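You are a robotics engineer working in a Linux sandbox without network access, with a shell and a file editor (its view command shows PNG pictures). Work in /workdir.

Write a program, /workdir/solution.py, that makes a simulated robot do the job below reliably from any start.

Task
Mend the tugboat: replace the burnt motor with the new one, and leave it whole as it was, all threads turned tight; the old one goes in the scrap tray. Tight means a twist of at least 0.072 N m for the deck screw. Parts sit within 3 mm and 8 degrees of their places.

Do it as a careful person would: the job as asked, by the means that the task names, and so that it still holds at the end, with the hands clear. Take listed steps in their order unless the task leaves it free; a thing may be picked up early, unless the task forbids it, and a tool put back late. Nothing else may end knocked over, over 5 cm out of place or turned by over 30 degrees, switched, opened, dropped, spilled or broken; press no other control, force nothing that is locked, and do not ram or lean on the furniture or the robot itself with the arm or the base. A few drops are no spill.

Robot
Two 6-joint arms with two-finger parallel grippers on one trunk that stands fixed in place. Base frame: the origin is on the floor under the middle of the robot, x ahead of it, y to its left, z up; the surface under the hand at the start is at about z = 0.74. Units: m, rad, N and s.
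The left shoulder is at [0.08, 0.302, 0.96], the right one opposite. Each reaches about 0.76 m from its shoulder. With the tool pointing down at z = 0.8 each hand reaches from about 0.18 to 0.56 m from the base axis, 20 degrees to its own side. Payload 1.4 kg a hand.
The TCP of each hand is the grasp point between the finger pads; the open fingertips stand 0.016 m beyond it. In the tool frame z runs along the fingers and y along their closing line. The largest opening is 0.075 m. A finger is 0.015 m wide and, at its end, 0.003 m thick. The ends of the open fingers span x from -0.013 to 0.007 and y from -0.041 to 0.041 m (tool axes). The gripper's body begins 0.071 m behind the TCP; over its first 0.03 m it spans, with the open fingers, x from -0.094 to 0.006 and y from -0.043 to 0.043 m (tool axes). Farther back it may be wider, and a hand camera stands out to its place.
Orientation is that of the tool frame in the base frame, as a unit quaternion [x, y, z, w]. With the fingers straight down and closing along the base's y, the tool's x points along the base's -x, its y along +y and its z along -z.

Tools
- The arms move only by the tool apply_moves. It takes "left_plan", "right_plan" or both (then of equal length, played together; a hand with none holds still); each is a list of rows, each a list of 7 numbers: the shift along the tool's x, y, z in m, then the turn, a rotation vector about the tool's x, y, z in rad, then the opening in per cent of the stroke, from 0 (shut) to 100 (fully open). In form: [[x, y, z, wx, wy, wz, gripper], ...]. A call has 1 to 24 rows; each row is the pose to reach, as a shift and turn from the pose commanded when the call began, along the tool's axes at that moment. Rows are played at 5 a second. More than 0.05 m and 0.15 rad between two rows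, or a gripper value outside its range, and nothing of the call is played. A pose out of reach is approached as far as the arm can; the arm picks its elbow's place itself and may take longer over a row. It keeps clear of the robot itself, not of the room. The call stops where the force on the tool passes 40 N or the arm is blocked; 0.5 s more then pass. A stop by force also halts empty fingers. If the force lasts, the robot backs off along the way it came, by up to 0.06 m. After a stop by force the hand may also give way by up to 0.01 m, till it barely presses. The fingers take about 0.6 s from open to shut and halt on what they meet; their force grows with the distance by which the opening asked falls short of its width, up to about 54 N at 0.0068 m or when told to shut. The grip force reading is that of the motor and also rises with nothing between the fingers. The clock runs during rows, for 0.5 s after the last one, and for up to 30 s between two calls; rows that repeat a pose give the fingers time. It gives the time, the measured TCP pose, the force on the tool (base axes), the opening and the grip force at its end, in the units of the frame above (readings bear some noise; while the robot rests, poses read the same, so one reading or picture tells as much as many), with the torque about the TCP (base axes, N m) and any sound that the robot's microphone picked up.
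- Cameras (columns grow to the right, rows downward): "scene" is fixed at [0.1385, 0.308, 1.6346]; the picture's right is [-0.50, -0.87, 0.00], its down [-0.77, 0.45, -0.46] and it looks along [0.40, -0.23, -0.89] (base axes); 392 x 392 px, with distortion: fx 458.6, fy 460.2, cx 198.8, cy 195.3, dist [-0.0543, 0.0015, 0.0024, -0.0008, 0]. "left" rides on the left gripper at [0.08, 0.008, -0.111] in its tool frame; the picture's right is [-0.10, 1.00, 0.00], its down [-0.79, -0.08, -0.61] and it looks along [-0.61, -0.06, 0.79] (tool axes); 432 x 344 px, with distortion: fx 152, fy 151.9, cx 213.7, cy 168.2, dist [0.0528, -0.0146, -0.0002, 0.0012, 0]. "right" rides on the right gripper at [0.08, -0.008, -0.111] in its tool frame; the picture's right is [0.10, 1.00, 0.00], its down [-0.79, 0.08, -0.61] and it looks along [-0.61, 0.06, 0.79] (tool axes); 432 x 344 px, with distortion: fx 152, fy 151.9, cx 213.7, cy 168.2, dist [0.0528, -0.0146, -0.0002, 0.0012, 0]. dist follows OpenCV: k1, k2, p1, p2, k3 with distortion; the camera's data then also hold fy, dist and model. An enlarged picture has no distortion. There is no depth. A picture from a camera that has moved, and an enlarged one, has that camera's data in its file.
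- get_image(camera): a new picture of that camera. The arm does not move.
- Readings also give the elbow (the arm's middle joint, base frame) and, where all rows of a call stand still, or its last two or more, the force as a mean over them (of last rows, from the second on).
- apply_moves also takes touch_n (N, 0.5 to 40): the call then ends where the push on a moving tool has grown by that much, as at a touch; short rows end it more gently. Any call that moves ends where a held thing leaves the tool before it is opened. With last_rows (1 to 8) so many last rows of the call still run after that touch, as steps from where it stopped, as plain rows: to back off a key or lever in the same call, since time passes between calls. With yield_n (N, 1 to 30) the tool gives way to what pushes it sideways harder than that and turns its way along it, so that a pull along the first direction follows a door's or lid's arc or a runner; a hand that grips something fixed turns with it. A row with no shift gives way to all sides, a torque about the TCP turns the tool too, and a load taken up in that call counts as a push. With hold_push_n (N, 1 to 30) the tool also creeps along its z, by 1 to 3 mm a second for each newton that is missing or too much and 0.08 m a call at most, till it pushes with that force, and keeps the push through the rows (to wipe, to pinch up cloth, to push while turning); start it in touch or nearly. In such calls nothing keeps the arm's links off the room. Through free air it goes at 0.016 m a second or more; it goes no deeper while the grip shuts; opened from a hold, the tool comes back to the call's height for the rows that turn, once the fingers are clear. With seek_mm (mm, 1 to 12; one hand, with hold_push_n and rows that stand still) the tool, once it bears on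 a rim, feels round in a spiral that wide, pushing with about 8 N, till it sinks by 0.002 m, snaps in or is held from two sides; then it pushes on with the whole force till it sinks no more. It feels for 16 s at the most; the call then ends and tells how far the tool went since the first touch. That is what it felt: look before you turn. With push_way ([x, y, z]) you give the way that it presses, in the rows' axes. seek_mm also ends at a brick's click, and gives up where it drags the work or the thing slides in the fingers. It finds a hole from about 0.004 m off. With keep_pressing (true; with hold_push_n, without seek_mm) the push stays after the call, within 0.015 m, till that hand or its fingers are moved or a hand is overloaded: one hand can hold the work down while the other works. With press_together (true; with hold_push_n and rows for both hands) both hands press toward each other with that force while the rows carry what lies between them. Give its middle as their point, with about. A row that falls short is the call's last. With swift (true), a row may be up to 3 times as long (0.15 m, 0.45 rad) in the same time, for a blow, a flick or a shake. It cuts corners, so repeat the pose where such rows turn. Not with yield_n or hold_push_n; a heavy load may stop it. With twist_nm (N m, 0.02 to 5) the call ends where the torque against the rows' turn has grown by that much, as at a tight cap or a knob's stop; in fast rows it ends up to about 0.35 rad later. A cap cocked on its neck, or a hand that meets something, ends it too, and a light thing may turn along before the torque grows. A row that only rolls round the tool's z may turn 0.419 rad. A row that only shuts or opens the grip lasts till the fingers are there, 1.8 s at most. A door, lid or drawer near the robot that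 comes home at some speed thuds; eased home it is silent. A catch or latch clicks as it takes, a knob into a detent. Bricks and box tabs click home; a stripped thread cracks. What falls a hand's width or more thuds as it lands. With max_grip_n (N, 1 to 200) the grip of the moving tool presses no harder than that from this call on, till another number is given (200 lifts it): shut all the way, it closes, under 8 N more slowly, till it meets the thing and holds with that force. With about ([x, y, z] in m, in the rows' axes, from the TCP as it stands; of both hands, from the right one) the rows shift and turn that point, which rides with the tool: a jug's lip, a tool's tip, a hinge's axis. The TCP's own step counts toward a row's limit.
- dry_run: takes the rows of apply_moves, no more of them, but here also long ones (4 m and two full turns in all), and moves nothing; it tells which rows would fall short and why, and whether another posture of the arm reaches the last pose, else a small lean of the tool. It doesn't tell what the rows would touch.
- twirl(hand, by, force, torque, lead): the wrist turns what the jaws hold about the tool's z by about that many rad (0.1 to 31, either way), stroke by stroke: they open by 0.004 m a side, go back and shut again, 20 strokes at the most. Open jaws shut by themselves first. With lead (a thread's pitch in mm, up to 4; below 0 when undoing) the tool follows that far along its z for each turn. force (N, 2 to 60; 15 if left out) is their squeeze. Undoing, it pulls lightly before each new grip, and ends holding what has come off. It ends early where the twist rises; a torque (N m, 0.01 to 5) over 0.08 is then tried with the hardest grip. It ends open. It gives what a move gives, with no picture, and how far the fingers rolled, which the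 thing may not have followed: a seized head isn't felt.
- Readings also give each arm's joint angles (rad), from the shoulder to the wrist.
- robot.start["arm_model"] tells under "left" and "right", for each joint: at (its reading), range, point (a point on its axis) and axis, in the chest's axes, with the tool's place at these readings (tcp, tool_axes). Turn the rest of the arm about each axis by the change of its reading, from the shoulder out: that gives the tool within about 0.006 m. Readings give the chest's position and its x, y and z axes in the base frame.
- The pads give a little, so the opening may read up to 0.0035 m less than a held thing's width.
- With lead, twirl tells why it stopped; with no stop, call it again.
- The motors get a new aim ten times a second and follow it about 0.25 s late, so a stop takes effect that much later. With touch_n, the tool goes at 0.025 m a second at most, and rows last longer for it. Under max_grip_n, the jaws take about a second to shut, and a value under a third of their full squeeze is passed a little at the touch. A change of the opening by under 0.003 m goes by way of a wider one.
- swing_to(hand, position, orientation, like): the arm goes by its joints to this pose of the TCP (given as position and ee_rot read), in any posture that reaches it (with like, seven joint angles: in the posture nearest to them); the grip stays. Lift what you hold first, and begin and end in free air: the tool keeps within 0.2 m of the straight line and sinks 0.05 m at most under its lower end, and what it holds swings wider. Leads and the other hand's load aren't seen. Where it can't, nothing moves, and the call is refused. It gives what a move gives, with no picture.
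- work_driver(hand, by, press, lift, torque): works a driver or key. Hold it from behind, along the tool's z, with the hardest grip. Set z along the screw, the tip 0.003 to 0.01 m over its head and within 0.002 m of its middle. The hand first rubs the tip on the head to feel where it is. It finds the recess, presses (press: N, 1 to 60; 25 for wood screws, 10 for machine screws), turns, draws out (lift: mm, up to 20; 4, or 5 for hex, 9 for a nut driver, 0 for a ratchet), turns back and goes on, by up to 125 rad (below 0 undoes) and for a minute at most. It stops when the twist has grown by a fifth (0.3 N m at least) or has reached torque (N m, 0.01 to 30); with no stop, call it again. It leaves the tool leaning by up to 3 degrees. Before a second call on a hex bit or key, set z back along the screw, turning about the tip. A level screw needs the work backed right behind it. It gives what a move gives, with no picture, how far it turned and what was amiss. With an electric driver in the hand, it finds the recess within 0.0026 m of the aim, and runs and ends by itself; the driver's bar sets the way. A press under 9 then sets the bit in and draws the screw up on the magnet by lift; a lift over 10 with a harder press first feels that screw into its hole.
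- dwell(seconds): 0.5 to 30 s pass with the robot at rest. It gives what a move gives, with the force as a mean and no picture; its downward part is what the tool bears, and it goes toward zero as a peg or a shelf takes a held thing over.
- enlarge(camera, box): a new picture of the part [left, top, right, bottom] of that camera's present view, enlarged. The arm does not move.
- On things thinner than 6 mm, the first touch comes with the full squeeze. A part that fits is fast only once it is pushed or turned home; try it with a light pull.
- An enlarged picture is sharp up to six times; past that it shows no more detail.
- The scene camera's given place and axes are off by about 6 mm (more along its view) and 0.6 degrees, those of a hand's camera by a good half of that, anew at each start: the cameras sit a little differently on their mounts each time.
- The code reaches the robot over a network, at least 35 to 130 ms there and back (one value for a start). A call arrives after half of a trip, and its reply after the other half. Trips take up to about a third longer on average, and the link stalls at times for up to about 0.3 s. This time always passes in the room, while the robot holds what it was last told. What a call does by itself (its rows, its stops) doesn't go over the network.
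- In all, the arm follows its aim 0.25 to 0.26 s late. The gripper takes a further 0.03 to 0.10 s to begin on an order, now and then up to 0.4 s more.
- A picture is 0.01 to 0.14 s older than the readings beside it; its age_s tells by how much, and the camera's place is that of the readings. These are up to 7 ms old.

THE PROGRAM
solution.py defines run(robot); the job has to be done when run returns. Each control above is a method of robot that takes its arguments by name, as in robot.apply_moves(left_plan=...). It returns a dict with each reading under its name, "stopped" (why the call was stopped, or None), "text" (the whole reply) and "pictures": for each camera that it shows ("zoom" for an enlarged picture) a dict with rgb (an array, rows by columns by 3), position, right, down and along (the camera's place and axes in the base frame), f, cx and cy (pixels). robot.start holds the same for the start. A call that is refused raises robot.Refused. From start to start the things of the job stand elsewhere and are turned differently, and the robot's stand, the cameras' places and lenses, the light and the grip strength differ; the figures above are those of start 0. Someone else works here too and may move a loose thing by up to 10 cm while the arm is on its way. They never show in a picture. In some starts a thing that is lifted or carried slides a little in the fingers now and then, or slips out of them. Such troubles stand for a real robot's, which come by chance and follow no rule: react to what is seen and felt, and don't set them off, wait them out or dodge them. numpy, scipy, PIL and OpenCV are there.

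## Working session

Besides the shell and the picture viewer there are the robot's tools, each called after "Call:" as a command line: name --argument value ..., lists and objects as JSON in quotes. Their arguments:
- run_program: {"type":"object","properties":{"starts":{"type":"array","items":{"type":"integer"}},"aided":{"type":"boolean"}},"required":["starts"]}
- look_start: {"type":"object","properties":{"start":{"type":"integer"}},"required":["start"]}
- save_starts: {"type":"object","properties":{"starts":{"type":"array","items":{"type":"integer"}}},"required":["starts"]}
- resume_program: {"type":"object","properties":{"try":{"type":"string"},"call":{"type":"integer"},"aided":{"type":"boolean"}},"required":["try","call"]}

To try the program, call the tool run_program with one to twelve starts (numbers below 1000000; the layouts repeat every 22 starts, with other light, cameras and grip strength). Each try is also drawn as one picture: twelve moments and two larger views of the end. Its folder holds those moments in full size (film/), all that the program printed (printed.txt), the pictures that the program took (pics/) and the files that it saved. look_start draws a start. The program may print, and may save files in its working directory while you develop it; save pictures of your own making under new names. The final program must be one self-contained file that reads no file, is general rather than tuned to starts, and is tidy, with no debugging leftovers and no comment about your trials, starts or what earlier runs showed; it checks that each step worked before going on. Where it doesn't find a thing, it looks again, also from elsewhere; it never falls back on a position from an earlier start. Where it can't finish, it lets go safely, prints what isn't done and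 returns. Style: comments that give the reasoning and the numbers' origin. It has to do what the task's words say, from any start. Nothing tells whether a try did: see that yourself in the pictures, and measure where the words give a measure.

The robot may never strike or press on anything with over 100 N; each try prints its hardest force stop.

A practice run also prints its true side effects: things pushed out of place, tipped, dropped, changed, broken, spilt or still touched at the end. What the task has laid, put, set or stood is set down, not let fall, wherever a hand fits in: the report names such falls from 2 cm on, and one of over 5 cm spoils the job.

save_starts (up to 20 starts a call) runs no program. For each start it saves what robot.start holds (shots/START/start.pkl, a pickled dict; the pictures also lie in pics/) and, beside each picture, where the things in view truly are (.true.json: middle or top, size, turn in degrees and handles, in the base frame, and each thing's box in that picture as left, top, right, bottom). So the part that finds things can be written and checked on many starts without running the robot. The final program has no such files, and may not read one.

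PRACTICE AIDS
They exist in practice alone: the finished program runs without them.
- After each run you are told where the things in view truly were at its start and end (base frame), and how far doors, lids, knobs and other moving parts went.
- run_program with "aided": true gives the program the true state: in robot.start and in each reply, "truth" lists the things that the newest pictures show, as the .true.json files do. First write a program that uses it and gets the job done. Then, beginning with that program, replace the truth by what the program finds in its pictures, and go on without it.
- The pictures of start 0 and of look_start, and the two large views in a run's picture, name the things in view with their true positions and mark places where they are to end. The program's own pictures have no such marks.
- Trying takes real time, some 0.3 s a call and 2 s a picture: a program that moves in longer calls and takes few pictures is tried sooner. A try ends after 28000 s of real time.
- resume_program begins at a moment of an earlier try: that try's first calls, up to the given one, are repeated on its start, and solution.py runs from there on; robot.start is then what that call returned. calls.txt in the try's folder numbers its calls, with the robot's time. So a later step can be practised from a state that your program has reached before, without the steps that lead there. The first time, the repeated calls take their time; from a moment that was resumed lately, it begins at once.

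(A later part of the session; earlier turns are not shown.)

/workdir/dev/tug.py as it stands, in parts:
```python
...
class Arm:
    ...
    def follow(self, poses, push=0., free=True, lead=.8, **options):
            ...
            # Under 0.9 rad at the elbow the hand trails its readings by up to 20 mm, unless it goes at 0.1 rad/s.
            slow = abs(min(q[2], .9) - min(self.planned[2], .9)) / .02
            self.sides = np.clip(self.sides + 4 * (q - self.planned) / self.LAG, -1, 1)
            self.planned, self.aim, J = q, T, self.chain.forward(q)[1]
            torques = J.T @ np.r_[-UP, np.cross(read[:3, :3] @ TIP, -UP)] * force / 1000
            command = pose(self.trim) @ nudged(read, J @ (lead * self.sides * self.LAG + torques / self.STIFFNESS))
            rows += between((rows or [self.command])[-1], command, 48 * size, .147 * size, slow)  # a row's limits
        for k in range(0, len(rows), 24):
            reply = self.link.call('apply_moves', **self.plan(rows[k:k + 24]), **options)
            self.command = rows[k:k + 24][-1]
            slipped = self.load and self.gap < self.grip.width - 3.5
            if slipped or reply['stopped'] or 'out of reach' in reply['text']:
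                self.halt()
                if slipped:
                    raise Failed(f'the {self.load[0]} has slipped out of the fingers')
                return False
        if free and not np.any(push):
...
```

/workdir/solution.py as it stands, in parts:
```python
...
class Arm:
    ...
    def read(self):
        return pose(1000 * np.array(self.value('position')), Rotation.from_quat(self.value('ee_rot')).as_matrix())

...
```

```bash
cd /workdir; sed -n '315,520p' runs/068_start91/calls.txt | sed 's/apply_moves/mv/; s/enlarge/P/; s/dry_run/d/; s/ s / /' | tr '\n' ';'; echo; grep -E "pick_up|LOC|FOUND" runs/0[45]*_start25/log.txt runs/059_start47/log.txt 2>/dev/null | grep "new motor" | cut -c1-200 | head -30
```

```text
315 594.8 d;316 597.8 mv;317 597.9 P;318 598.0 P;319 598.7 P;320 599.1 d;321 600.1 mv;322 602.7 mv;323 603.9 mv;324 605.1 mv;325 605.9 mv;326 607.1 mv;327 609.3 mv;328 609.5 d;329 612.4 mv;330 612.5 P;331 614.5 mv;332 614.6 P;333 616.5 mv;334 617.8 mv;335 619.7 mv;336 621.5 mv;337 624.1 mv;338 624.2 P;339 624.6 P;340 626.7 d;341 630.3 mv;342 630.4 P;343 630.5 P;344 631.0 P;345 631.5 d;346 632.5 mv;347 635.1 mv;348 636.3 mv;349 637.1 mv;350 638.8 mv;351 641.0 mv;352 642.5 d;353 643.8 mv;354 643.8 P;355 644.5 P;356 645.7 mv;357 647.1 mv;358 647.2 P;359 649.0 mv;360 650.8 mv;361 652.6 mv;362 654.8 mv;363 654.9 P;364 655.2 d;365 660.7 mv;366 661.7 mv;367 661.8 P;368 661.9 P;369 662.2 P;370 663.7 mv;371 666.1 mv;372 667.3 mv;373 668.5 mv;374 669.7 mv;375 670.5 mv;376 671.5 mv;377 673.7 mv;378 674.5 d;379 680.0 mv;380 683.6 mv;381 683.7 d;382 687.6 mv;383 687.6 P;384 687.8 P;385 688.4 P;386 688.6 P;387 689.2 P;388 692.0 mv;389 693.0 d;390 694.2 mv;391 694.2 P;392 694.4 P;393 695.3 d;394 696.5 mv;395 696.6 P;396 696.8 P;397 697.4 P;398 697.6 P;399 698.3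 P;400 698.9 P;401 699.4 P;402 702.0 mv;403 703.0 d;404 704.2 mv;405 704.3 P;406 704.5 P;407 705.8 mv;408 707.2 mv;409 707.2 P;410 709.1 mv;411 710.9 mv;412 713.3 mv;413 715.5 mv;414 715.6 P;415 716.4 d;416 721.9 mv;417 722.0 P;418 722.6 P;419 723.0 P;420 723.9 d;421 729.3 mv;422 732.1 mv;423 732.2 P;424 732.7 P;425 733.1 P;426 733.7 d;427 734.7 mv;428 737.3 mv;429 738.5 mv;430 739.7 mv;431 740.5 mv;432 742.6 mv;433 744.8 mv;434 745.0 d;435 749.6 mv;436 749.8 d;437 753.6 mv;438 753.7 P;439 754.1 P;440 755.4 mv;441 756.9 mv;442 756.9 P;443 758.8 mv;444 760.6 mv;445 762.4 mv;446 764.6 mv;447 764.7 P;448 764.9 d;449 768.7 mv;450 768.8 P;451 769.5 P;452 771.1 mv;453 771.2 P;454 772.7 mv;455 773.9 mv;456 775.3 mv;457 776.9 mv;458 777.9 mv;459 779.1 mv;460 780.3 mv;461 781.1 mv;462 781.2 P;463 781.6 P;464 782.9 mv;465 785.1 mv;466 785.2 P;467 785.8 P;468 786.1 d;469 787.9 mv;470 788.0 P;471 788.4 P;472 789.6 mv;473 791.0 mv;474 791.1 P;475 792.8 mv;476 794.6 mv;477 796.4 mv;478 798.6 mv;479 798.7 P;480 798.9 d;481 801.9 mv;482 802.0 P;483 802.8 P;484 804.4 mv;485 804.5 P;486 806.3 mv;487 807.5 mv;488 808.9 mv;489 811.1 mv;490 812.1 mv;491 813.1 mv;492 814.3 mv;493 815.1 mv;494 816.3 mv;495 818.5 mv;496 818.7 d;497 822.5 mv;498 822.6 P;499 823.3 P;500 824.6 mv;501 826.0 mv;502 826.1 P;503 828.0 mv;504 829.8 mv;505 831.6 mv;506 833.8 mv;507 833.9 P;508 834.1 d;509 838.1 mv;510 838.2 P;511 838.8 P;512 840.2 mv;513 840.3 P;514 841.9 mv;515 843.3 mv;516 844.7 mv;517 846.9 mv;518 847.9 mv;519 848.9 mv;520 850.1 mv;
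runs/049_start25/log.txt:   FOUND new motor (124.2 -275.3 7.5 | 0.0 0.0 -6.6) T@34 [ 124. -273.    8.] yaw -7.0 tilt 0
runs/049_start25/log.txt:#346 .pick_up new motor right Grip(yaw -0 pitch 30 skew 0)
runs/049_start25/log.txt:   LOC new motor True (124.5 -277.3 6.8 | 0.0 0.0 -6.7) T@350 [ 124. -273.    8.] yaw -7.0 tilt 0 unsure 2.9 elbow 1.36
runs/049_start25/log.txt:   LOC new motor True (125.7 -278.1 7.5 | 0.0 0.0 -7.0) T@353 [ 124. -273.    8.] yaw -7.0 tilt 0 unsure 3.1 elbow 1.40
runs/049_start25/log.txt:#375 .pick_up new motor left Grip(yaw -90 pitch 10 skew 0)
runs/049_start25/log.txt:   LOC new motor True (-175.2 31.9 7.4 | 0.0 0.0 3.3) T@378 [-174.   35.    8.] yaw 3.0 tilt 0 unsure 1.0 elbow 1.95
runs/049_start25/log.txt:   LOC new motor True (-174.3 31.5 7.2 | 0.0 0.0 3.3) T@381 [-174.   35.    8.] yaw 3.0 tilt 0 unsure 1.0 elbow 2.01
runs/059_start47/log.txt:   FOUND new motor (123.8 -275.8 7.5 | 0.0 0.0 -6.6) T@19 [ 124. -273.    8.] yaw -7.0 tilt 0
runs/059_start47/log.txt:#325 .pick_up new motor right Grip(yaw -0 pitch 30 skew 0) False
runs/059_start47/log.txt:   LOC new motor True (124.9 -278.6 5.0 | 0.0 0.0 -6.8) T@329 [ 124. -273.    8.] yaw -7.0 tilt 0 unsure 3.0 elbow 1.35
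runs/059_start47/log.txt:#330 .pick_up new motor right Grip(yaw -0 pitch 20 skew 0) True
runs/059_start47/log.txt:   LOC new motor True (125.7 -280.0 5.1 | 0.0 0.0 -7.4) T@332 [ 124. -273.    8.] yaw -7.0 tilt 0 unsure 4.0 elbow 0.99
runs/059_start47/log.txt:   LOC new motor True (124.8 -281.1 5.2 | 0.0 0.0 -7.3) T@335 [ 124. -273.    8.] yaw -7.0 tilt 0 unsure 3.8 elbow 1.00
runs/059_start47/log.txt:#384 .pick_up new motor left Grip(yaw -90 pitch 10 skew 0) False
runs/059_start47/log.txt:   LOC new motor True (-162.6 -91.7 7.7 | 0.0 0.0 1.1) T@388 [-162.  -89.    8.] yaw 1.0 tilt 0 unsure 1.5 elbow 1.39
runs/059_start47/log.txt:   LOC new motor True (-162.8 -92.3 8.0 | 0.0 0.0 1.3) T@391 [-162.  -89.    8.] yaw 1.0 tilt 0 unsure 1.5 elbow 1.41
```

```bash
cd /workdir/dev; ls -la; ls -la src; cat build.sh; cat final.py | head -80; md5sum ../solution.py final_v3.py
```

```text
total 16248
drwxr-xr-x 4 agent agent     4096 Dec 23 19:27 .
drwxr-xr-x 7 agent agent     4096 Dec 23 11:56 ..
drwxr-xr-x 2 agent agent     4096 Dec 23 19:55 __pycache__
-rw-r--r-- 1 agent agent  1587253 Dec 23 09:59 a.png
-rwxr-xr-x 1 agent agent      145 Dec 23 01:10 build.sh
-rw-r--r-- 1 agent agent     1145 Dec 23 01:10 dbg.py
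-rw-r--r-- 1 agent agent     6707 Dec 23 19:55 devrun.py
-rw-r--r-- 1 agent agent      551 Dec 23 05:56 ed.py
-rw-r--r-- 1 agent agent 10682028 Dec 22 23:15 fin.pkl
-rw-r--r-- 1 agent agent      431 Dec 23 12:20 final.py
-rw-r--r-- 1 agent agent    90434 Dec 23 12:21 final_v1.py
-rw-r--r-- 1 agent agent    91811 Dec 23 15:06 final_v2.py
-rw-r--r-- 1 agent agent    93811 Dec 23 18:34 final_v3.py
-rw-r--r-- 1 agent agent     8006 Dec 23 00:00 hand.py
-rw-r--r-- 1 agent agent     1095 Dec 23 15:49 inject.py
-rw-r--r-- 1 agent agent     6600 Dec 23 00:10 lib.py
-rw-r--r-- 1 agent agent  1619277 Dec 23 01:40 m0.png
-rw-r--r-- 1 agent agent  2236344 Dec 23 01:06 m1.png
-rw-r--r-- 1 agent agent     3685 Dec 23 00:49 models.py
-rw-r--r-- 1 agent agent      678 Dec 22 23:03 mont.py
-rw-r--r-- 1 agent agent     3707 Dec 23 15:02 offline.py
-rw-r--r-- 1 agent agent     1193 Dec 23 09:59 plan_test.py
-rw-r--r-- 1 agent agent     1917 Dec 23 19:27 plan_top.py
-rw-r--r-- 1 agent agent      653 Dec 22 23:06 reach.py
-rw-r--r-- 1 agent agent     1279 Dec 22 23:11 shape.py
drwxr-xr-x 2 agent agent     4096 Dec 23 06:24 src
-rw-r--r-- 1 agent agent     2029 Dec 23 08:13 stats.py
-rw-r--r-- 1 agent agent      962 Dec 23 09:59 t.py
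-rw-r--r-- 1 agent agent      909 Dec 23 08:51 t2.py
-rw-r--r-- 1 agent agent     1084 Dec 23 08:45 t_load.py
-rw-r--r-- 1 agent agent     1599 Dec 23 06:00 t_tray.py
-rw-r--r-- 1 agent agent     1893 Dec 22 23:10 tools.py
-rw-r--r-- 1 agent agent    96342 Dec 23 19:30 tug.py
-rw-r--r-- 1 agent agent      854 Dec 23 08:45 tw.py
-rw-r--r-- 1 agent agent     6793 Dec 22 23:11 vis.py
total 112
drwxr-xr-x 2 agent agent  4096 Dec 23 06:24 .
drwxr-xr-x 4 agent agent  4096 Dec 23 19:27 ..
-rw-r--r-- 1 agent agent  3863 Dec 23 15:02 a_geometry.py
-rw-r--r-- 1 agent agent  9979 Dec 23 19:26 b_shapes.py
-rw-r--r-- 1 agent agent 12241 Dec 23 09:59 c_vision.py
-rw-r--r-- 1 agent agent 15962 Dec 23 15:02 d_arm.py
-rw-r--r-- 1 agent agent 16351 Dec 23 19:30 e_bench.py
-rw-r--r-- 1 agent agent 22526 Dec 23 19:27 f_parts.py
-rw-r--r-- 1 agent agent 15133 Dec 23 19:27 g_job.py
-rw-r--r-- 1 agent agent   287 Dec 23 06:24 h_run.py
#!/bin/bash
cd /workdir/dev; cat src/[a-z]_*.py > tug.py; python3 -m pyflakes tug.py 2>/dev/null; awk 'length>120{print "long line " NR}' tug.py
import re,subprocess
s=open('/workdir/dev/tug.py').read()
s=s.replace('''    def note(self, *a):
        pass

''','')
s=''.join(l for l in s.splitlines(True) if 'self.note(' not in l)
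assert 'note(' not in s
open('/workdir/solution.py','w').write(s)
print(len(s.splitlines()),'lines'); subprocess.run('python3 -m pyflakes /workdir/solution.py; python3 -m pycodestyle --max-line-length=120 /workdir/solution.py | head',shell=True)
91b93da9b181c9bf03d4ed039ffc841c  ../solution.py
91b93da9b181c9bf03d4ed039ffc841c  final_v3.py
```

```bash
cd /workdir/dev; ./build.sh; python3 final.py; cp ../solution.py final_v4.py; diff final_v3.py final_v4.py; ls /workdir/runs | sed 's/.*_start//' | sort -n | uniq | tr '\n' ' '
```

```text
1841 lines
289a290,291
> TOPPLE = pose((0, 9, 5), rot([np.pi / 2, 0, 0]))  # lays the clip on its side, with its bridge towards -y
> TOPPLED_CLIP = Shape(solids=[Solid(apply(TOPPLE, solid.corners), YELLOW) for solid in CLIP.solids])
298c300,301
<           'scrap tray': TRAY}
---
>           'scrap tray': TRAY, 'toppled clip': TOPPLED_CLIP}
> CLIPS = ('clip', 'toppled clip')  # the two ways in which it may be found on the table
1041,1042c1044,1045
<     def search(self, shape, places, reach, riders=()):
<         """The pose of a shape that stands near one of the places that a view suggests, or None if no view shows it."""
---
>     def search(self, shapes, places, reach, riders=()):
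>         """Look for one of these named shapes near the places that each view suggests. Returns its name and pose."""
1044c1047
<             known, best = self.known(), (0, None)
---
>             known, best, found = self.known(), self.LIKENESS, None
1046,1051c1049,1055
<                 start = level(*place[:2], -shape.corners[:, 2].min())
<                 share, T = self.match(lens, view, shape, start, reach, range(0, 360, 8), known, riders)
<                 if share > best[0] and not any(body.hides(T[None, :3, 3] * [1, 1, 0] + 2 * UP, T[:3, 3] + 99 * UP, 0)[0]
<                                                for body in known if body.shape is not TRAY):
<                     best = share, T
<                 if best[0] > .75:
---
>                 for name, shape in shapes.items():
>                     start = level(*place[:2], -shape.corners[:, 2].min())
>                     share, T = self.match(lens, view, shape, start, reach, range(0, 360, 8), known, riders)
>                     foot, sky = T[None, :3, 3] * [1, 1, 0] + 2 * UP, T[:3, 3] + 99 * UP
>                     if share > best and not any(b.hides(foot, sky, 0)[0] for b in known if b.shape is not TRAY):
>                         best, found = share, (name, T)
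>                 if best > .75:
1053,1055c1057,1059
<             if best[0] > self.LIKENESS:
<                 return best[1]
<         return None
---
>             if found:
>                 return found
>         raise Failed(f'the {next(iter(shapes))} is not to be seen on the table')
1059,1060c1063,1064
<         shape, before = SHAPES[name], self.loose.pop(name, None)
<         width = np.sqrt(np.ptp(shape.corners[:, :2], axis=0).prod())
---
>         before, names = self.loose.pop(name, None), CLIPS if name in CLIPS else [name]
>         width = np.sqrt(np.ptp(SHAPES[name].corners[:, :2], axis=0).prod())
1065,1066c1069,1070
<             T = self.search(shape, patches, 8 + .35 * width)
<         finally:
---
>             name, T = self.search({n: SHAPES[n] for n in names}, patches, 8 + .35 * width)
>         except (Failed, self.link.robot.Refused):
1069,1070c1073,1074
<         if T is None:
<             raise Failed(f'the {name} is not to be seen standing on the table')
---
>             raise
>         # The two ends of these look alike.
1072c1076
<         self.loose[name] = level(*T[:2, 3], -shape.corners[:, 2].min(), heading(T) + 180 * turned)  # ends look alike
---
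>         self.loose[name] = level(*T[:2, 3], -SHAPES[name].corners[:, 2].min(), heading(T) + 180 * turned)
1077,1078c1081,1084
<         start = level(*T[:3, 3], heading(T))
<         share, T = self.match(arm.lens, view, SHAPES[name], start, reach, range(-16, 17, 8), self.known([name]))
---
>         start, known = level(*T[:3, 3], heading(T)), self.known([name])
>         share, T = self.match(arm.lens, view, SHAPES[name], start, reach, range(-16, 17, 8), known)
>         if name == 'clip' and likeness < share < .75:  # a toppled one may score that much too
>             likeness = max(likeness, self.match(arm.lens, view, TOPPLED_CLIP, T, reach, (0, 180), known)[0])
1092,1094c1098
<         T = self.search(STAND, roofs, 45, riders)
<         if T is None:
<             raise Failed('the boat is not to be seen')
---
>         T = self.search({'boat': STAND}, roofs, 45, riders)[1]
1133a1138,1141
> # A toppled clip is taken with the hand leaning to one side, and stands once the hand leans to the other. Towards the
> # camera it can lean by 50 degrees and clear the table, the other way by 40. Here are those grips, lying and standing.
> RIGHTING = {Grip((0, 0, 6.5), yaw, pitch, 26.4, 36, 20): Grip((0, 1.5, 9), yaw, pitch - yaw, 26.4, 36, 20)
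>             for yaw, pitch in ((90, 50), (-90, -40))}
1140a1149,1150
>          'toppled clip': [Grip((0, -2, 4.5), yaw, pitch, 26.4, 36, 20)
>                           for pitch, yaw in product((0, 20, -20, 35), (90, -90))] + list(RIGHTING),
1275c1285
<         turns = range(-150, 181, 30) if 'motor' in name else (0, 20, -20, 45, -45, 90, -90)
---
>         turns = (0, 20, -20, 45, -45, 90, -90) if name in ('wheelhouse', 'deck', 'clip') else range(-150, 181, 30)
1386a1397,1398
>             if name not in self.loose:
>                 raise Failed(f'the {name} turns out to lie on another side')
1741a1754,1763
>     def install_clip(self):
>         """If the clip has fallen over, it is first taken in a way that lets it be stood on its feet."""
>         arms = (self.left, self.right)
>         if 'toppled clip' in [*self.loose, *(arm.load[0] for arm in arms if arm.load)]:
>             ways = [(arm, grip) for arm, grip in product(arms, RIGHTING)
>                     if self.parking('clip', arm, RIGHTING[grip], self.home_ways('clip')) is not None]
>             arm = self.fetch('toppled clip', lambda: ways)
>             arm.load, arm.taken, arm.grip = ('clip', arm.load[1] @ TOPPLE), arm.taken @ TOPPLE, RIGHTING[arm.grip]
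>         self.install('clip')
> 
1748c1770
<                 self.missing = arm.load[0], apply(arm.true, TIP)
---
>                 self.missing = 'clip' if arm.load[0] in CLIPS else arm.load[0], apply(arm.true, TIP)
1802c1824
<                 ('put the clip on', lambda: self.install('clip')),
---
>                 ('put the clip on', self.install_clip),
0 1 2 3 4 5 6 7 8 9 10 11 12 13 15 16 21 22 23 24 25 26 27 28 29 30 31 32 33 34 35 36 37 38 39 40 41 42 43 44 45 46 47 48 49 50 51 52 53 54 55 56 57 58 59 60 61 62 63 64 65 66 67 68 69 70 71 72 73 74 75 76 77 78 79 91 94 
python3.13: No module named pyflakes
python3.13: No module named pycodestyle
```

```bash
cd /workdir; python3 -c "
import ast,sys
s=open('solution.py').read(); ast.parse(s)
import importlib.util
sp=importlib.util.spec_from_file_location('s','solution.py'); m=importlib.util.module_from_spec(sp); sp.loader.exec_module(m); print('ok',m.run)
"; awk 'length>120{print "long " NR}' solution.py; grep -n -i -E "open\(|pickle|imwrite|truth|debug|start [0-9]|trial" solution.py | head
```

```text
ok <function run at 0x7fc7de701440>
```

Call:
run_program --starts '[80,81,82,83,84,85,86,87,88,89,90,97]'

```text
start 80: the program ran to its end; ended at 1293 s after 688 calls; force stops 0; side effects: none; picture: runs/071_start80/film.png
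truly, at the start (base frame, m): tugboat hull middle [0.465, 0.126, 0.775], turned -90.0 degrees; new motor middle [0.593, 0.099, 0.748], turned 140.0 degrees; boat deck middle [0.465, 0.126, 0.805], turned -90.0 degrees; wheelhouse middle [0.465, 0.104, 0.808], turned -90.0 degrees; scrap tray top [0.539, -0.14, 0.744], turned -81.0 degrees; cross screwdriver middle [0.365, -0.185, 0.755], turned -53.0 degrees; scrap tray middle [0.539, -0.14, 0.752], turned -81.0 degrees; screw tray middle [0.575, 0.33, 0.746], turned -90.0 degrees
truly, at the end (base frame, m): tugboat hull middle [0.466, 0.125, 0.775], turned -90.0 degrees; new motor middle [0.466, 0.158, 0.772], turned 90.0 degrees; boat deck middle [0.466, 0.124, 0.805], turned -88.0 degrees; deck screw middle [0.475, 0.195, 0.789], turned -17.0 degrees; wheelhouse middle [0.467, 0.103, 0.808], turned -88.0 degrees; burnt motor middle [0.532, -0.132, 0.752], turned 138.0 degrees; scrap tray top [0.539, -0.14, 0.744], turned -81.0 degrees; cross screwdriver middle [0.365, -0.185, 0.755], turned -53.0 degrees; screw tray middle [0.575, 0.33, 0.746], turned -90.0 degrees; scrap tray middle [0.539, -0.14, 0.752], turned -81.0 degrees
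The new motor sits 0.7 mm and 0.8 degrees from its place.
The clip has snapped home.
The deck sits 0.4 mm and 0.7 degrees from its place.
The aft screw is tight at 0.18 N m.
The fore screw is tight at 0.17 N m.
The wheelhouse has snapped home.
The tugboat is mended.

start 81: the program ran to its end; ended at 832 s after 537 calls; force stops 0; side effects: tug deck is still touched; picture: runs/071_start81/film.png
truly, at the start (base frame, m): tugboat hull middle [0.465, 0.176, 0.775], turned -90.0 degrees; new motor middle [0.338, 0.023, 0.748], turned -75.0 degrees; boat deck middle [0.465, 0.176, 0.805], turned -90.0 degrees; wheelhouse middle [0.465, 0.154, 0.808], turned -90.0 degrees; scrap tray top [0.591, -0.005, 0.744], turned -107.0 degrees; cross screwdriver middle [0.435, -0.078, 0.755], turned -60.0 degrees; screw tray middle [0.575, 0.38, 0.746], turned -90.0 degrees; scrap tray middle [0.591, -0.005, 0.752], turned -107.0 degrees; tugboat leaflet middle [0.781, 0.19, 0.873], turned -88.0 degrees
truly, at the end (base frame, m): tugboat hull middle [0.473, 0.13, 0.79], turned -81.0 degrees; new motor middle [0.467, 0.162, 0.78], turned 100.0 degrees; boat deck middle [0.308, 0.425, 0.964], turned -28.0 degrees; blue cell middle [0.49, 0.113, 0.783], turned -81.0 degrees; motor clip middle [0.468, 0.158, 0.783], turned -81.0 degrees; deck screw middle [0.252, 0.466, 0.943], turned 152.0 degrees; deck screw middle [0.339, 0.403, 0.951], turned 106.0 degrees; wheelhouse middle [0.37, 0.212, 0.756], turned -90.0 degrees; burnt motor middle [0.583, -0.001, 0.752], turned -31.0 degrees; scrap tray top [0.591, -0.005, 0.744], turned -107.0 degrees; cross screwdriver middle [0.435, -0.078, 0.755], turned -60.0 degrees; screw tray middle [0.575,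 0.38, 0.746], turned -90.0 degrees
The new motor sits 1.4 mm and 1.5 degrees from its place.
The clip has snapped home.
While trying to put the deck on: the left hand does not make out the boat
While trying to put the deck on: the left hand does not make out the boat
While trying to put the deck on: the left hand does not make out the boat
While trying to put the deck on: the left hand does not make out the boat
While drawing back: there is no place to put the deck down
Not done: put the deck on; tighten the aft screw; tighten the fore screw; put the wheelhouse on; move the hands clear.

start 82: the program ran to its end; ended at 1233 s after 684 calls; force stops 0; side effects: none; picture: runs/071_start82/film.png
truly, at the start (base frame, m): tugboat hull middle [0.465, 0.176, 0.775], turned -90.0 degrees; new motor middle [0.434, -0.011, 0.748], turned 18.0 degrees; boat deck middle [0.465, 0.176, 0.805], turned -90.0 degrees; wheelhouse middle [0.465, 0.154, 0.808], turned -90.0 degrees; scrap tray top [0.625, -0.084, 0.744], turned 24.0 degrees; cross screwdriver middle [0.31, -0.082, 0.755], turned -85.0 degrees; screw tray middle [0.575, 0.38, 0.746], turned -90.0 degrees; scrap tray middle [0.625, -0.084, 0.752], turned 24.0 degrees
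truly, at the end (base frame, m): tugboat hull middle [0.466, 0.175, 0.775], turned -89.0 degrees; new motor middle [0.465, 0.209, 0.772], turned 93.0 degrees; boat deck middle [0.466, 0.175, 0.805], turned -88.0 degrees; deck screw middle [0.474, 0.245, 0.789], turned -52.0 degrees; wheelhouse middle [0.467, 0.153, 0.808], turned -88.0 degrees; burnt motor middle [0.631, -0.087, 0.752], turned -34.0 degrees; scrap tray top [0.625, -0.084, 0.744], turned 24.0 degrees; cross screwdriver middle [0.31, -0.082, 0.755], turned -85.0 degrees; screw tray middle [0.575, 0.38, 0.746], turned -90.0 degrees
The new motor sits 0.5 mm and 0.9 degrees from its place.
The clip has snapped home.
The deck sits 0.4 mm and 0.6 degrees from its place.
The aft screw is tight at 0.18 N m.
The fore screw is tight at 0.13 N m.
The wheelhouse has snapped home.
The tugboat is mended.

start 83: the program ran to its end; ended at 1246 s after 677 calls; force stops 0; side effects: none; picture: runs/071_start83/film.png
truly, at the start (base frame, m): tugboat hull middle [0.515, 0.126, 0.775], turned -90.0 degrees; new motor middle [0.642, 0.23, 0.748], turned -7.0 degrees; boat deck middle [0.515, 0.126, 0.805], turned -90.0 degrees; wheelhouse middle [0.515, 0.104, 0.808], turned -90.0 degrees; scrap tray top [0.578, -0.164, 0.744], turned -60.0 degrees; cross screwdriver middle [0.443, -0.229, 0.755], turned -103.0 degrees; screw tray middle [0.625, 0.33, 0.746], turned -90.0 degrees; scrap tray middle [0.578, -0.164, 0.752], turned -60.0 degrees
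truly, at the end (base frame, m): tugboat hull middle [0.516, 0.126, 0.775], turned -90.0 degrees; new motor middle [0.516, 0.16, 0.772], turned 88.0 degrees; boat deck middle [0.516, 0.126, 0.805], turned -89.0 degrees; deck screw middle [0.525, 0.196, 0.789], turned -57.0 degrees; wheelhouse middle [0.516, 0.104, 0.808], turned -89.0 degrees; burnt motor middle [0.57, -0.156, 0.752], turned 139.0 degrees; scrap tray top [0.578, -0.164, 0.744], turned -60.0 degrees; cross screwdriver middle [0.443, -0.229, 0.755], turned -103.0 degrees; scrap tray middle [0.578, -0.164, 0.752], turned -60.0 degrees; screw tray middle [0.625, 0.33, 0.746], turned -90.0 degrees
The new motor sits 0.6 mm and 2.0 degrees from its place.
The clip has snapped home.
The deck sits 0.4 mm and 0.7 degrees from its place.
The aft screw is tight at 0.19 N m.
The fore screw is tight at 0.20 N m.
The wheelhouse has snapped home.
The tugboat is mended.

start 84: the program ran to its end; ended at 1407 s after 845 calls; force stops 0; side effects: none; picture: runs/071_start84/film.png
truly, at the start (base frame, m): tugboat hull middle [0.515, 0.176, 0.775], turned -90.0 degrees; new motor middle [0.661, 0.073, 0.748], turned 143.0 degrees; boat deck middle [0.515, 0.176, 0.805], turned -90.0 degrees; wheelhouse middle [0.515, 0.154, 0.808], turned -90.0 degrees; scrap tray top [0.607, -0.08, 0.744], turned -55.0 degrees; cross screwdriver middle [0.392, 0.003, 0.755], turned -72.0 degrees; scrap tray middle [0.607, -0.08, 0.752], turned -55.0 degrees; screw tray middle [0.625, 0.38, 0.746], turned -90.0 degrees
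truly, at the end (base frame, m): tugboat hull middle [0.516, 0.175, 0.775], turned -89.0 degrees; boat deck middle [0.516, 0.174, 0.805], turned -88.0 degrees; deck screw middle [0.524, 0.245, 0.789], turned -54.0 degrees; wheelhouse middle [0.516, 0.153, 0.808], turned -88.0 degrees; burnt motor middle [0.6, -0.075, 0.752], turned 145.0 degrees; scrap tray top [0.607, -0.08, 0.744], turned -55.0 degrees; cross screwdriver middle [0.392, 0.003, 0.755], turned -72.0 degrees; screw tray middle [0.625, 0.38, 0.746], turned -90.0 degrees
While trying to put the new motor in: neither hand can take the new motor where it lies
The new motor sits 3.5 mm and 1.5 degrees from its place.
The new motor sits 1.7 mm and 1.5 degrees from its place.
The clip has snapped home.
The deck sits 0.3 mm and 0.5 degrees from its place.
The aft screw is tight at 0.21 N m.
The fore screw is tight at 0.18 N m.
The wheelhouse has snapped home.
The tugboat is mended.

start 85: the program ran to its end; ended at 1308 s after 717 calls; force stops 0; side effects: none; picture: runs/071_start85/film.png
truly, at the start (base frame, m): tugboat hull middle [0.465, 0.176, 0.775], turned -90.0 degrees; new motor middle [0.633, 0.099, 0.748], turned 91.0 degrees; boat deck middle [0.465, 0.176, 0.805], turned -90.0 degrees; wheelhouse middle [0.465, 0.154, 0.808], turned -90.0 degrees; scrap tray top [0.591, -0.119, 0.744], turned -88.0 degrees; cross screwdriver middle [0.421, -0.117, 0.755], turned -80.0 degrees; screw tray middle [0.575, 0.38, 0.746], turned -90.0 degrees; scrap tray middle [0.591, -0.119, 0.752], turned -88.0 degrees
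truly, at the end (base frame, m): tugboat hull middle [0.466, 0.176, 0.775], turned -89.0 degrees; boat deck middle [0.466, 0.175, 0.805], turned -88.0 degrees; deck screw middle [0.474, 0.246, 0.789], turned -52.0 degrees; wheelhouse middle [0.467, 0.154, 0.808], turned -88.0 degrees; burnt motor middle [0.596, -0.123, 0.752], turned -37.0 degrees; scrap tray top [0.591, -0.119, 0.744], turned -88.0 degrees; cross screwdriver middle [0.421, -0.117, 0.755], turned -80.0 degrees; screw tray middle [0.575, 0.38, 0.746], turned -90.0 degrees; scrap tray middle [0.591, -0.119, 0.752], turned -88.0 degrees
While trying to put the new motor in: the new motor has slipped out of the fingers
The new motor sits 0.9 mm and 3.3 degrees from its place.
The clip has snapped home.
The deck sits 0.8 mm and 0.7 degrees from its place.
The aft screw is tight at 0.21 N m.
The fore screw is tight at 0.27 N m.
The wheelhouse has snapped home.
The tugboat is mended.

start 86: the program ran to its end; ended at 1373 s after 748 calls; force stops 0; side effects: none; picture: runs/071_start86/film.png
truly, at the start (base frame, m): tugboat hull middle [0.465, 0.076, 0.775], turned -90.0 degrees; new motor middle [0.617, 0.036, 0.748], turned -162.0 degrees; boat deck middle [0.465, 0.076, 0.805], turned -90.0 degrees; wheelhouse middle [0.465, 0.054, 0.808], turned -90.0 degrees; scrap tray top [0.49, -0.195, 0.744], turned -124.0 degrees; cross screwdriver middle [0.322, -0.192, 0.755], turned -94.0 degrees; screw tray middle [0.575, 0.28, 0.746], turned -90.0 degrees; scrap tray middle [0.49, -0.195, 0.752], turned -124.0 degrees
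truly, at the end (base frame, m): tugboat hull middle [0.465, 0.075, 0.775], turned -91.0 degrees; boat deck middle [0.465, 0.075, 0.805], turned -90.0 degrees; deck screw middle [0.475, 0.145, 0.789], turned -22.0 degrees; wheelhouse middle [0.465, 0.053, 0.808], turned -90.0 degrees; burnt motor middle [0.483, -0.19, 0.752], turned 131.0 degrees; scrap tray top [0.49, -0.195, 0.744], turned -124.0 degrees; cross screwdriver middle [0.322, -0.192, 0.755], turned -94.0 degrees; scrap tray middle [0.49, -0.195, 0.752], turned -124.0 degrees; screw tray middle [0.575, 0.28, 0.746], turned -90.0 degrees
The new motor sits 0.8 mm and 0.7 degrees from its place.
The clip has snapped home.
The deck sits 0.3 mm and 0.7 degrees from its place.
The aft screw is tight at 0.16 N m.
The fore screw is tight at 0.20 N m.
The wheelhouse has snapped home.
The tugboat is mended.

start 87: the program ran to its end; ended at 1328 s after 683 calls; force stops 0; side effects: none; picture: runs/071_start87/film.png
truly, at the start (base frame, m): tugboat hull middle [0.515, 0.176, 0.775], turned -90.0 degrees; new motor middle [0.43, 0.206, 0.748], turned 59.0 degrees; boat deck middle [0.515, 0.176, 0.805], turned -90.0 degrees; wheelhouse middle [0.515, 0.154, 0.808], turned -90.0 degrees; scrap tray top [0.596, -0.033, 0.744], turned -116.0 degrees; cross screwdriver middle [0.438, -0.137, 0.755], turned -62.0 degrees; screw tray middle [0.625, 0.38, 0.746], turned -90.0 degrees; scrap tray middle [0.596, -0.033, 0.752], turned -116.0 degrees
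truly, at the end (base frame, m): tugboat hull middle [0.516, 0.175, 0.775], turned -89.0 degrees; new motor middle [0.516, 0.209, 0.772], turned 90.0 degrees; boat deck middle [0.516, 0.175, 0.805], turned -88.0 degrees; deck screw middle [0.524, 0.245, 0.789], turned -5.0 degrees; wheelhouse middle [0.517, 0.153, 0.808], turned -88.0 degrees; burnt motor middle [0.579, -0.022, 0.752], turned 149.0 degrees; scrap tray top [0.597, -0.033, 0.744], turned -116.0 degrees; cross screwdriver middle [0.438, -0.137, 0.755], turned -62.0 degrees; screw tray middle [0.625, 0.38, 0.746], turned -90.0 degrees
The new motor sits 1.3 mm and 4.3 degrees from its place.
The clip has snapped home.
The deck sits 0.4 mm and 0.4 degrees from its place.
The aft screw is tight at 0.16 N m.
The fore screw is tight at 0.15 N m.
The wheelhouse has snapped home.
The tugboat is mended.

start 88: the program ran to its end; ended at 1208 s after 699 calls; force stops 0; side effects: none; picture: runs/071_start88/film.png
truly, at the start (base frame, m): tugboat hull middle [0.415, 0.176, 0.775], turned -90.0 degrees; new motor middle [0.506, 0.098, 0.748], turned 62.0 degrees; boat deck middle [0.415, 0.176, 0.805], turned -90.0 degrees; wheelhouse middle [0.415, 0.154, 0.808], turned -90.0 degrees; scrap tray top [0.48, -0.028, 0.744], turned -88.0 degrees; cross screwdriver middle [0.303, 0.042, 0.755], turned -109.0 degrees; scrap tray middle [0.48, -0.028, 0.752], turned -88.0 degrees; screw tray middle [0.525, 0.38, 0.746], turned -90.0 degrees; tugboat leaflet middle [0.707, 0.152, 0.873], turned -99.0 degrees
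truly, at the end (base frame, m): tugboat hull middle [0.416, 0.175, 0.775], turned -89.0 degrees; boat deck middle [0.416, 0.175, 0.805], turned -88.0 degrees; deck screw middle [0.424, 0.245, 0.789], turned -54.0 degrees; wheelhouse middle [0.417, 0.153, 0.808], turned -88.0 degrees; burnt motor middle [0.478, -0.029, 0.752], turned -39.0 degrees; scrap tray top [0.48, -0.028, 0.744], turned -88.0 degrees; screw tray middle [0.525, 0.38, 0.746], turned -90.0 degrees; scrap tray middle [0.48, -0.028, 0.752], turned -88.0 degrees; cross screwdriver middle [0.303, 0.042, 0.755], turned -109.0 degrees
The new motor sits 0.7 mm and 1.5 degrees from its place.
The clip has snapped home.
The deck sits 0.3 mm and 0.5 degrees from its place.
The aft screw is tight at 0.20 N m.
The fore screw is tight at 0.15 N m.
The wheelhouse has snapped home.
The tugboat is mended.

start 89: the program ran to its end; ended at 1499 s after 796 calls; force stops 0; side effects: none; picture: runs/071_start89/film.png
truly, at the start (base frame, m): tugboat hull middle [0.515, 0.176, 0.775], turned -90.0 degrees; new motor middle [0.66, 0.178, 0.748], turned 5.0 degrees; boat deck middle [0.515, 0.176, 0.805], turned -90.0 degrees; wheelhouse middle [0.515, 0.154, 0.808], turned -90.0 degrees; scrap tray top [0.574, -0.04, 0.744], turned 73.0 degrees; cross screwdriver middle [0.408, 0.034, 0.755], turned -80.0 degrees; scrap tray middle [0.574, -0.04, 0.752], turned 73.0 degrees; screw tray middle [0.625, 0.38, 0.746], turned -90.0 degrees
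truly, at the end (base frame, m): tugboat hull middle [0.516, 0.175, 0.775], turned -89.0 degrees; new motor middle [0.515, 0.209, 0.772], turned 92.0 degrees; boat deck middle [0.516, 0.174, 0.805], turned -88.0 degrees; deck screw middle [0.523, 0.245, 0.789], turned 19.0 degrees; wheelhouse middle [0.516, 0.153, 0.808], turned -88.0 degrees; burnt motor middle [0.575, -0.04, 0.752], turned -34.0 degrees; scrap tray top [0.574, -0.04, 0.744], turned 73.0 degrees; screw tray middle [0.625, 0.38, 0.746], turned -90.0 degrees; cross screwdriver middle [0.408, 0.034, 0.755], turned -80.0 degrees
The new motor sits 0.7 mm and 1.6 degrees from its place.
The clip has snapped home.
The deck sits 0.2 mm and 0.7 degrees from its place.
The aft screw is tight at 0.16 N m.
The fore screw is tight at 0.20 N m.
The wheelhouse has snapped home.
The tugboat is mended.

start 90: the program ran to its end; ended at 1021 s after 671 calls; force stops 0; side effects: none; picture: runs/071_start90/film.png
truly, at the start (base frame, m): tugboat hull middle [0.515, 0.076, 0.775], turned -90.0 degrees; new motor middle [0.366, 0.026, 0.748], turned -60.0 degrees; boat deck middle [0.515, 0.076, 0.805], turned -90.0 degrees; wheelhouse middle [0.515, 0.054, 0.808], turned -90.0 degrees; scrap tray top [0.581, -0.134, 0.744], turned -10.0 degrees; cross screwdriver middle [0.428, -0.18, 0.755], turned -64.0 degrees; scrap tray middle [0.581, -0.134, 0.752], turned -10.0 degrees; screw tray middle [0.625, 0.28, 0.746], turned -90.0 degrees
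truly, at the end (base frame, m): tugboat hull middle [0.515, 0.076, 0.775], turned -90.0 degrees; new motor middle [0.515, 0.109, 0.772], turned 90.0 degrees; boat deck middle [0.437, 0.272, 0.761], turned -90.0 degrees; blue cell middle [0.531, 0.058, 0.769], turned -90.0 degrees; motor clip middle [0.616, 0.188, 0.749], turned -100.0 degrees; wheelhouse middle [0.422, 0.113, 0.756], turned -90.0 degrees; burnt motor middle [0.575, -0.131, 0.752], turned 140.0 degrees; scrap tray top [0.581, -0.134, 0.744], turned -10.0 degrees; cross screwdriver middle [0.428, -0.18, 0.755], turned -64.0 degrees; scrap tray middle [0.581, -0.134, 0.752], turned -10.0 degrees; screw tray middle [0.625, 0.28, 0.746], turned -90.0 degrees
While trying to take the clip off: there is no place to put the clip down
While trying to take the clip off: there is no place to put the clip down
The new motor sits 0.8 mm and 1.5 degrees from its place.
While trying to put the clip on: neither hand can take the clip where it lies
While trying to put the clip on: neither hand can take the clip where it lies
While trying to put the clip on: neither hand can take the clip where it lies
While trying to put the clip on: neither hand can take the clip where it lies
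Not done: put the clip on; put the deck on; tighten the aft screw; tighten the fore screw; put the wheelhouse on; move the hands clear.

start 97: the program ran to its end; ended at 1240 s after 687 calls; force stops 0; side effects: none; picture: runs/071_start97/film.png
truly, at the start (base frame, m): tugboat hull middle [0.415, 0.176, 0.775], turned -90.0 degrees; new motor middle [0.527, 0.048, 0.748], turned -148.0 degrees; boat deck middle [0.415, 0.176, 0.805], turned -90.0 degrees; wheelhouse middle [0.415, 0.154, 0.808], turned -90.0 degrees; scrap tray top [0.573, -0.073, 0.744], turned -135.0 degrees; cross screwdriver middle [0.362, -0.091, 0.755], turned -96.0 degrees; screw tray middle [0.525, 0.38, 0.746], turned -90.0 degrees; scrap tray middle [0.573, -0.073, 0.752], turned -135.0 degrees; tugboat leaflet middle [0.694, 0.265, 0.873], turned -92.0 degrees
truly, at the end (base frame, m): tugboat hull middle [0.416, 0.175, 0.775], turned -89.0 degrees; boat deck middle [0.416, 0.174, 0.805], turned -88.0 degrees; deck screw middle [0.424, 0.245, 0.789], turned -44.0 degrees; wheelhouse middle [0.417, 0.153, 0.808], turned -88.0 degrees; burnt motor middle [0.557, -0.064, 0.752], turned 146.0 degrees; scrap tray top [0.573, -0.073, 0.744], turned -135.0 degrees; cross screwdriver middle [0.362, -0.091, 0.755], turned -96.0 degrees; screw tray middle [0.525, 0.38, 0.746], turned -90.0 degrees
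The new motor sits 0.9 mm and 1.2 degrees from its place.
The clip has snapped home.
The deck sits 0.4 mm and 0.6 degrees from its place.
The aft screw is tight at 0.18 N m.
The fore screw is tight at 0.19 N m.
The wheelhouse has snapped home.
The tugboat is mended.
```

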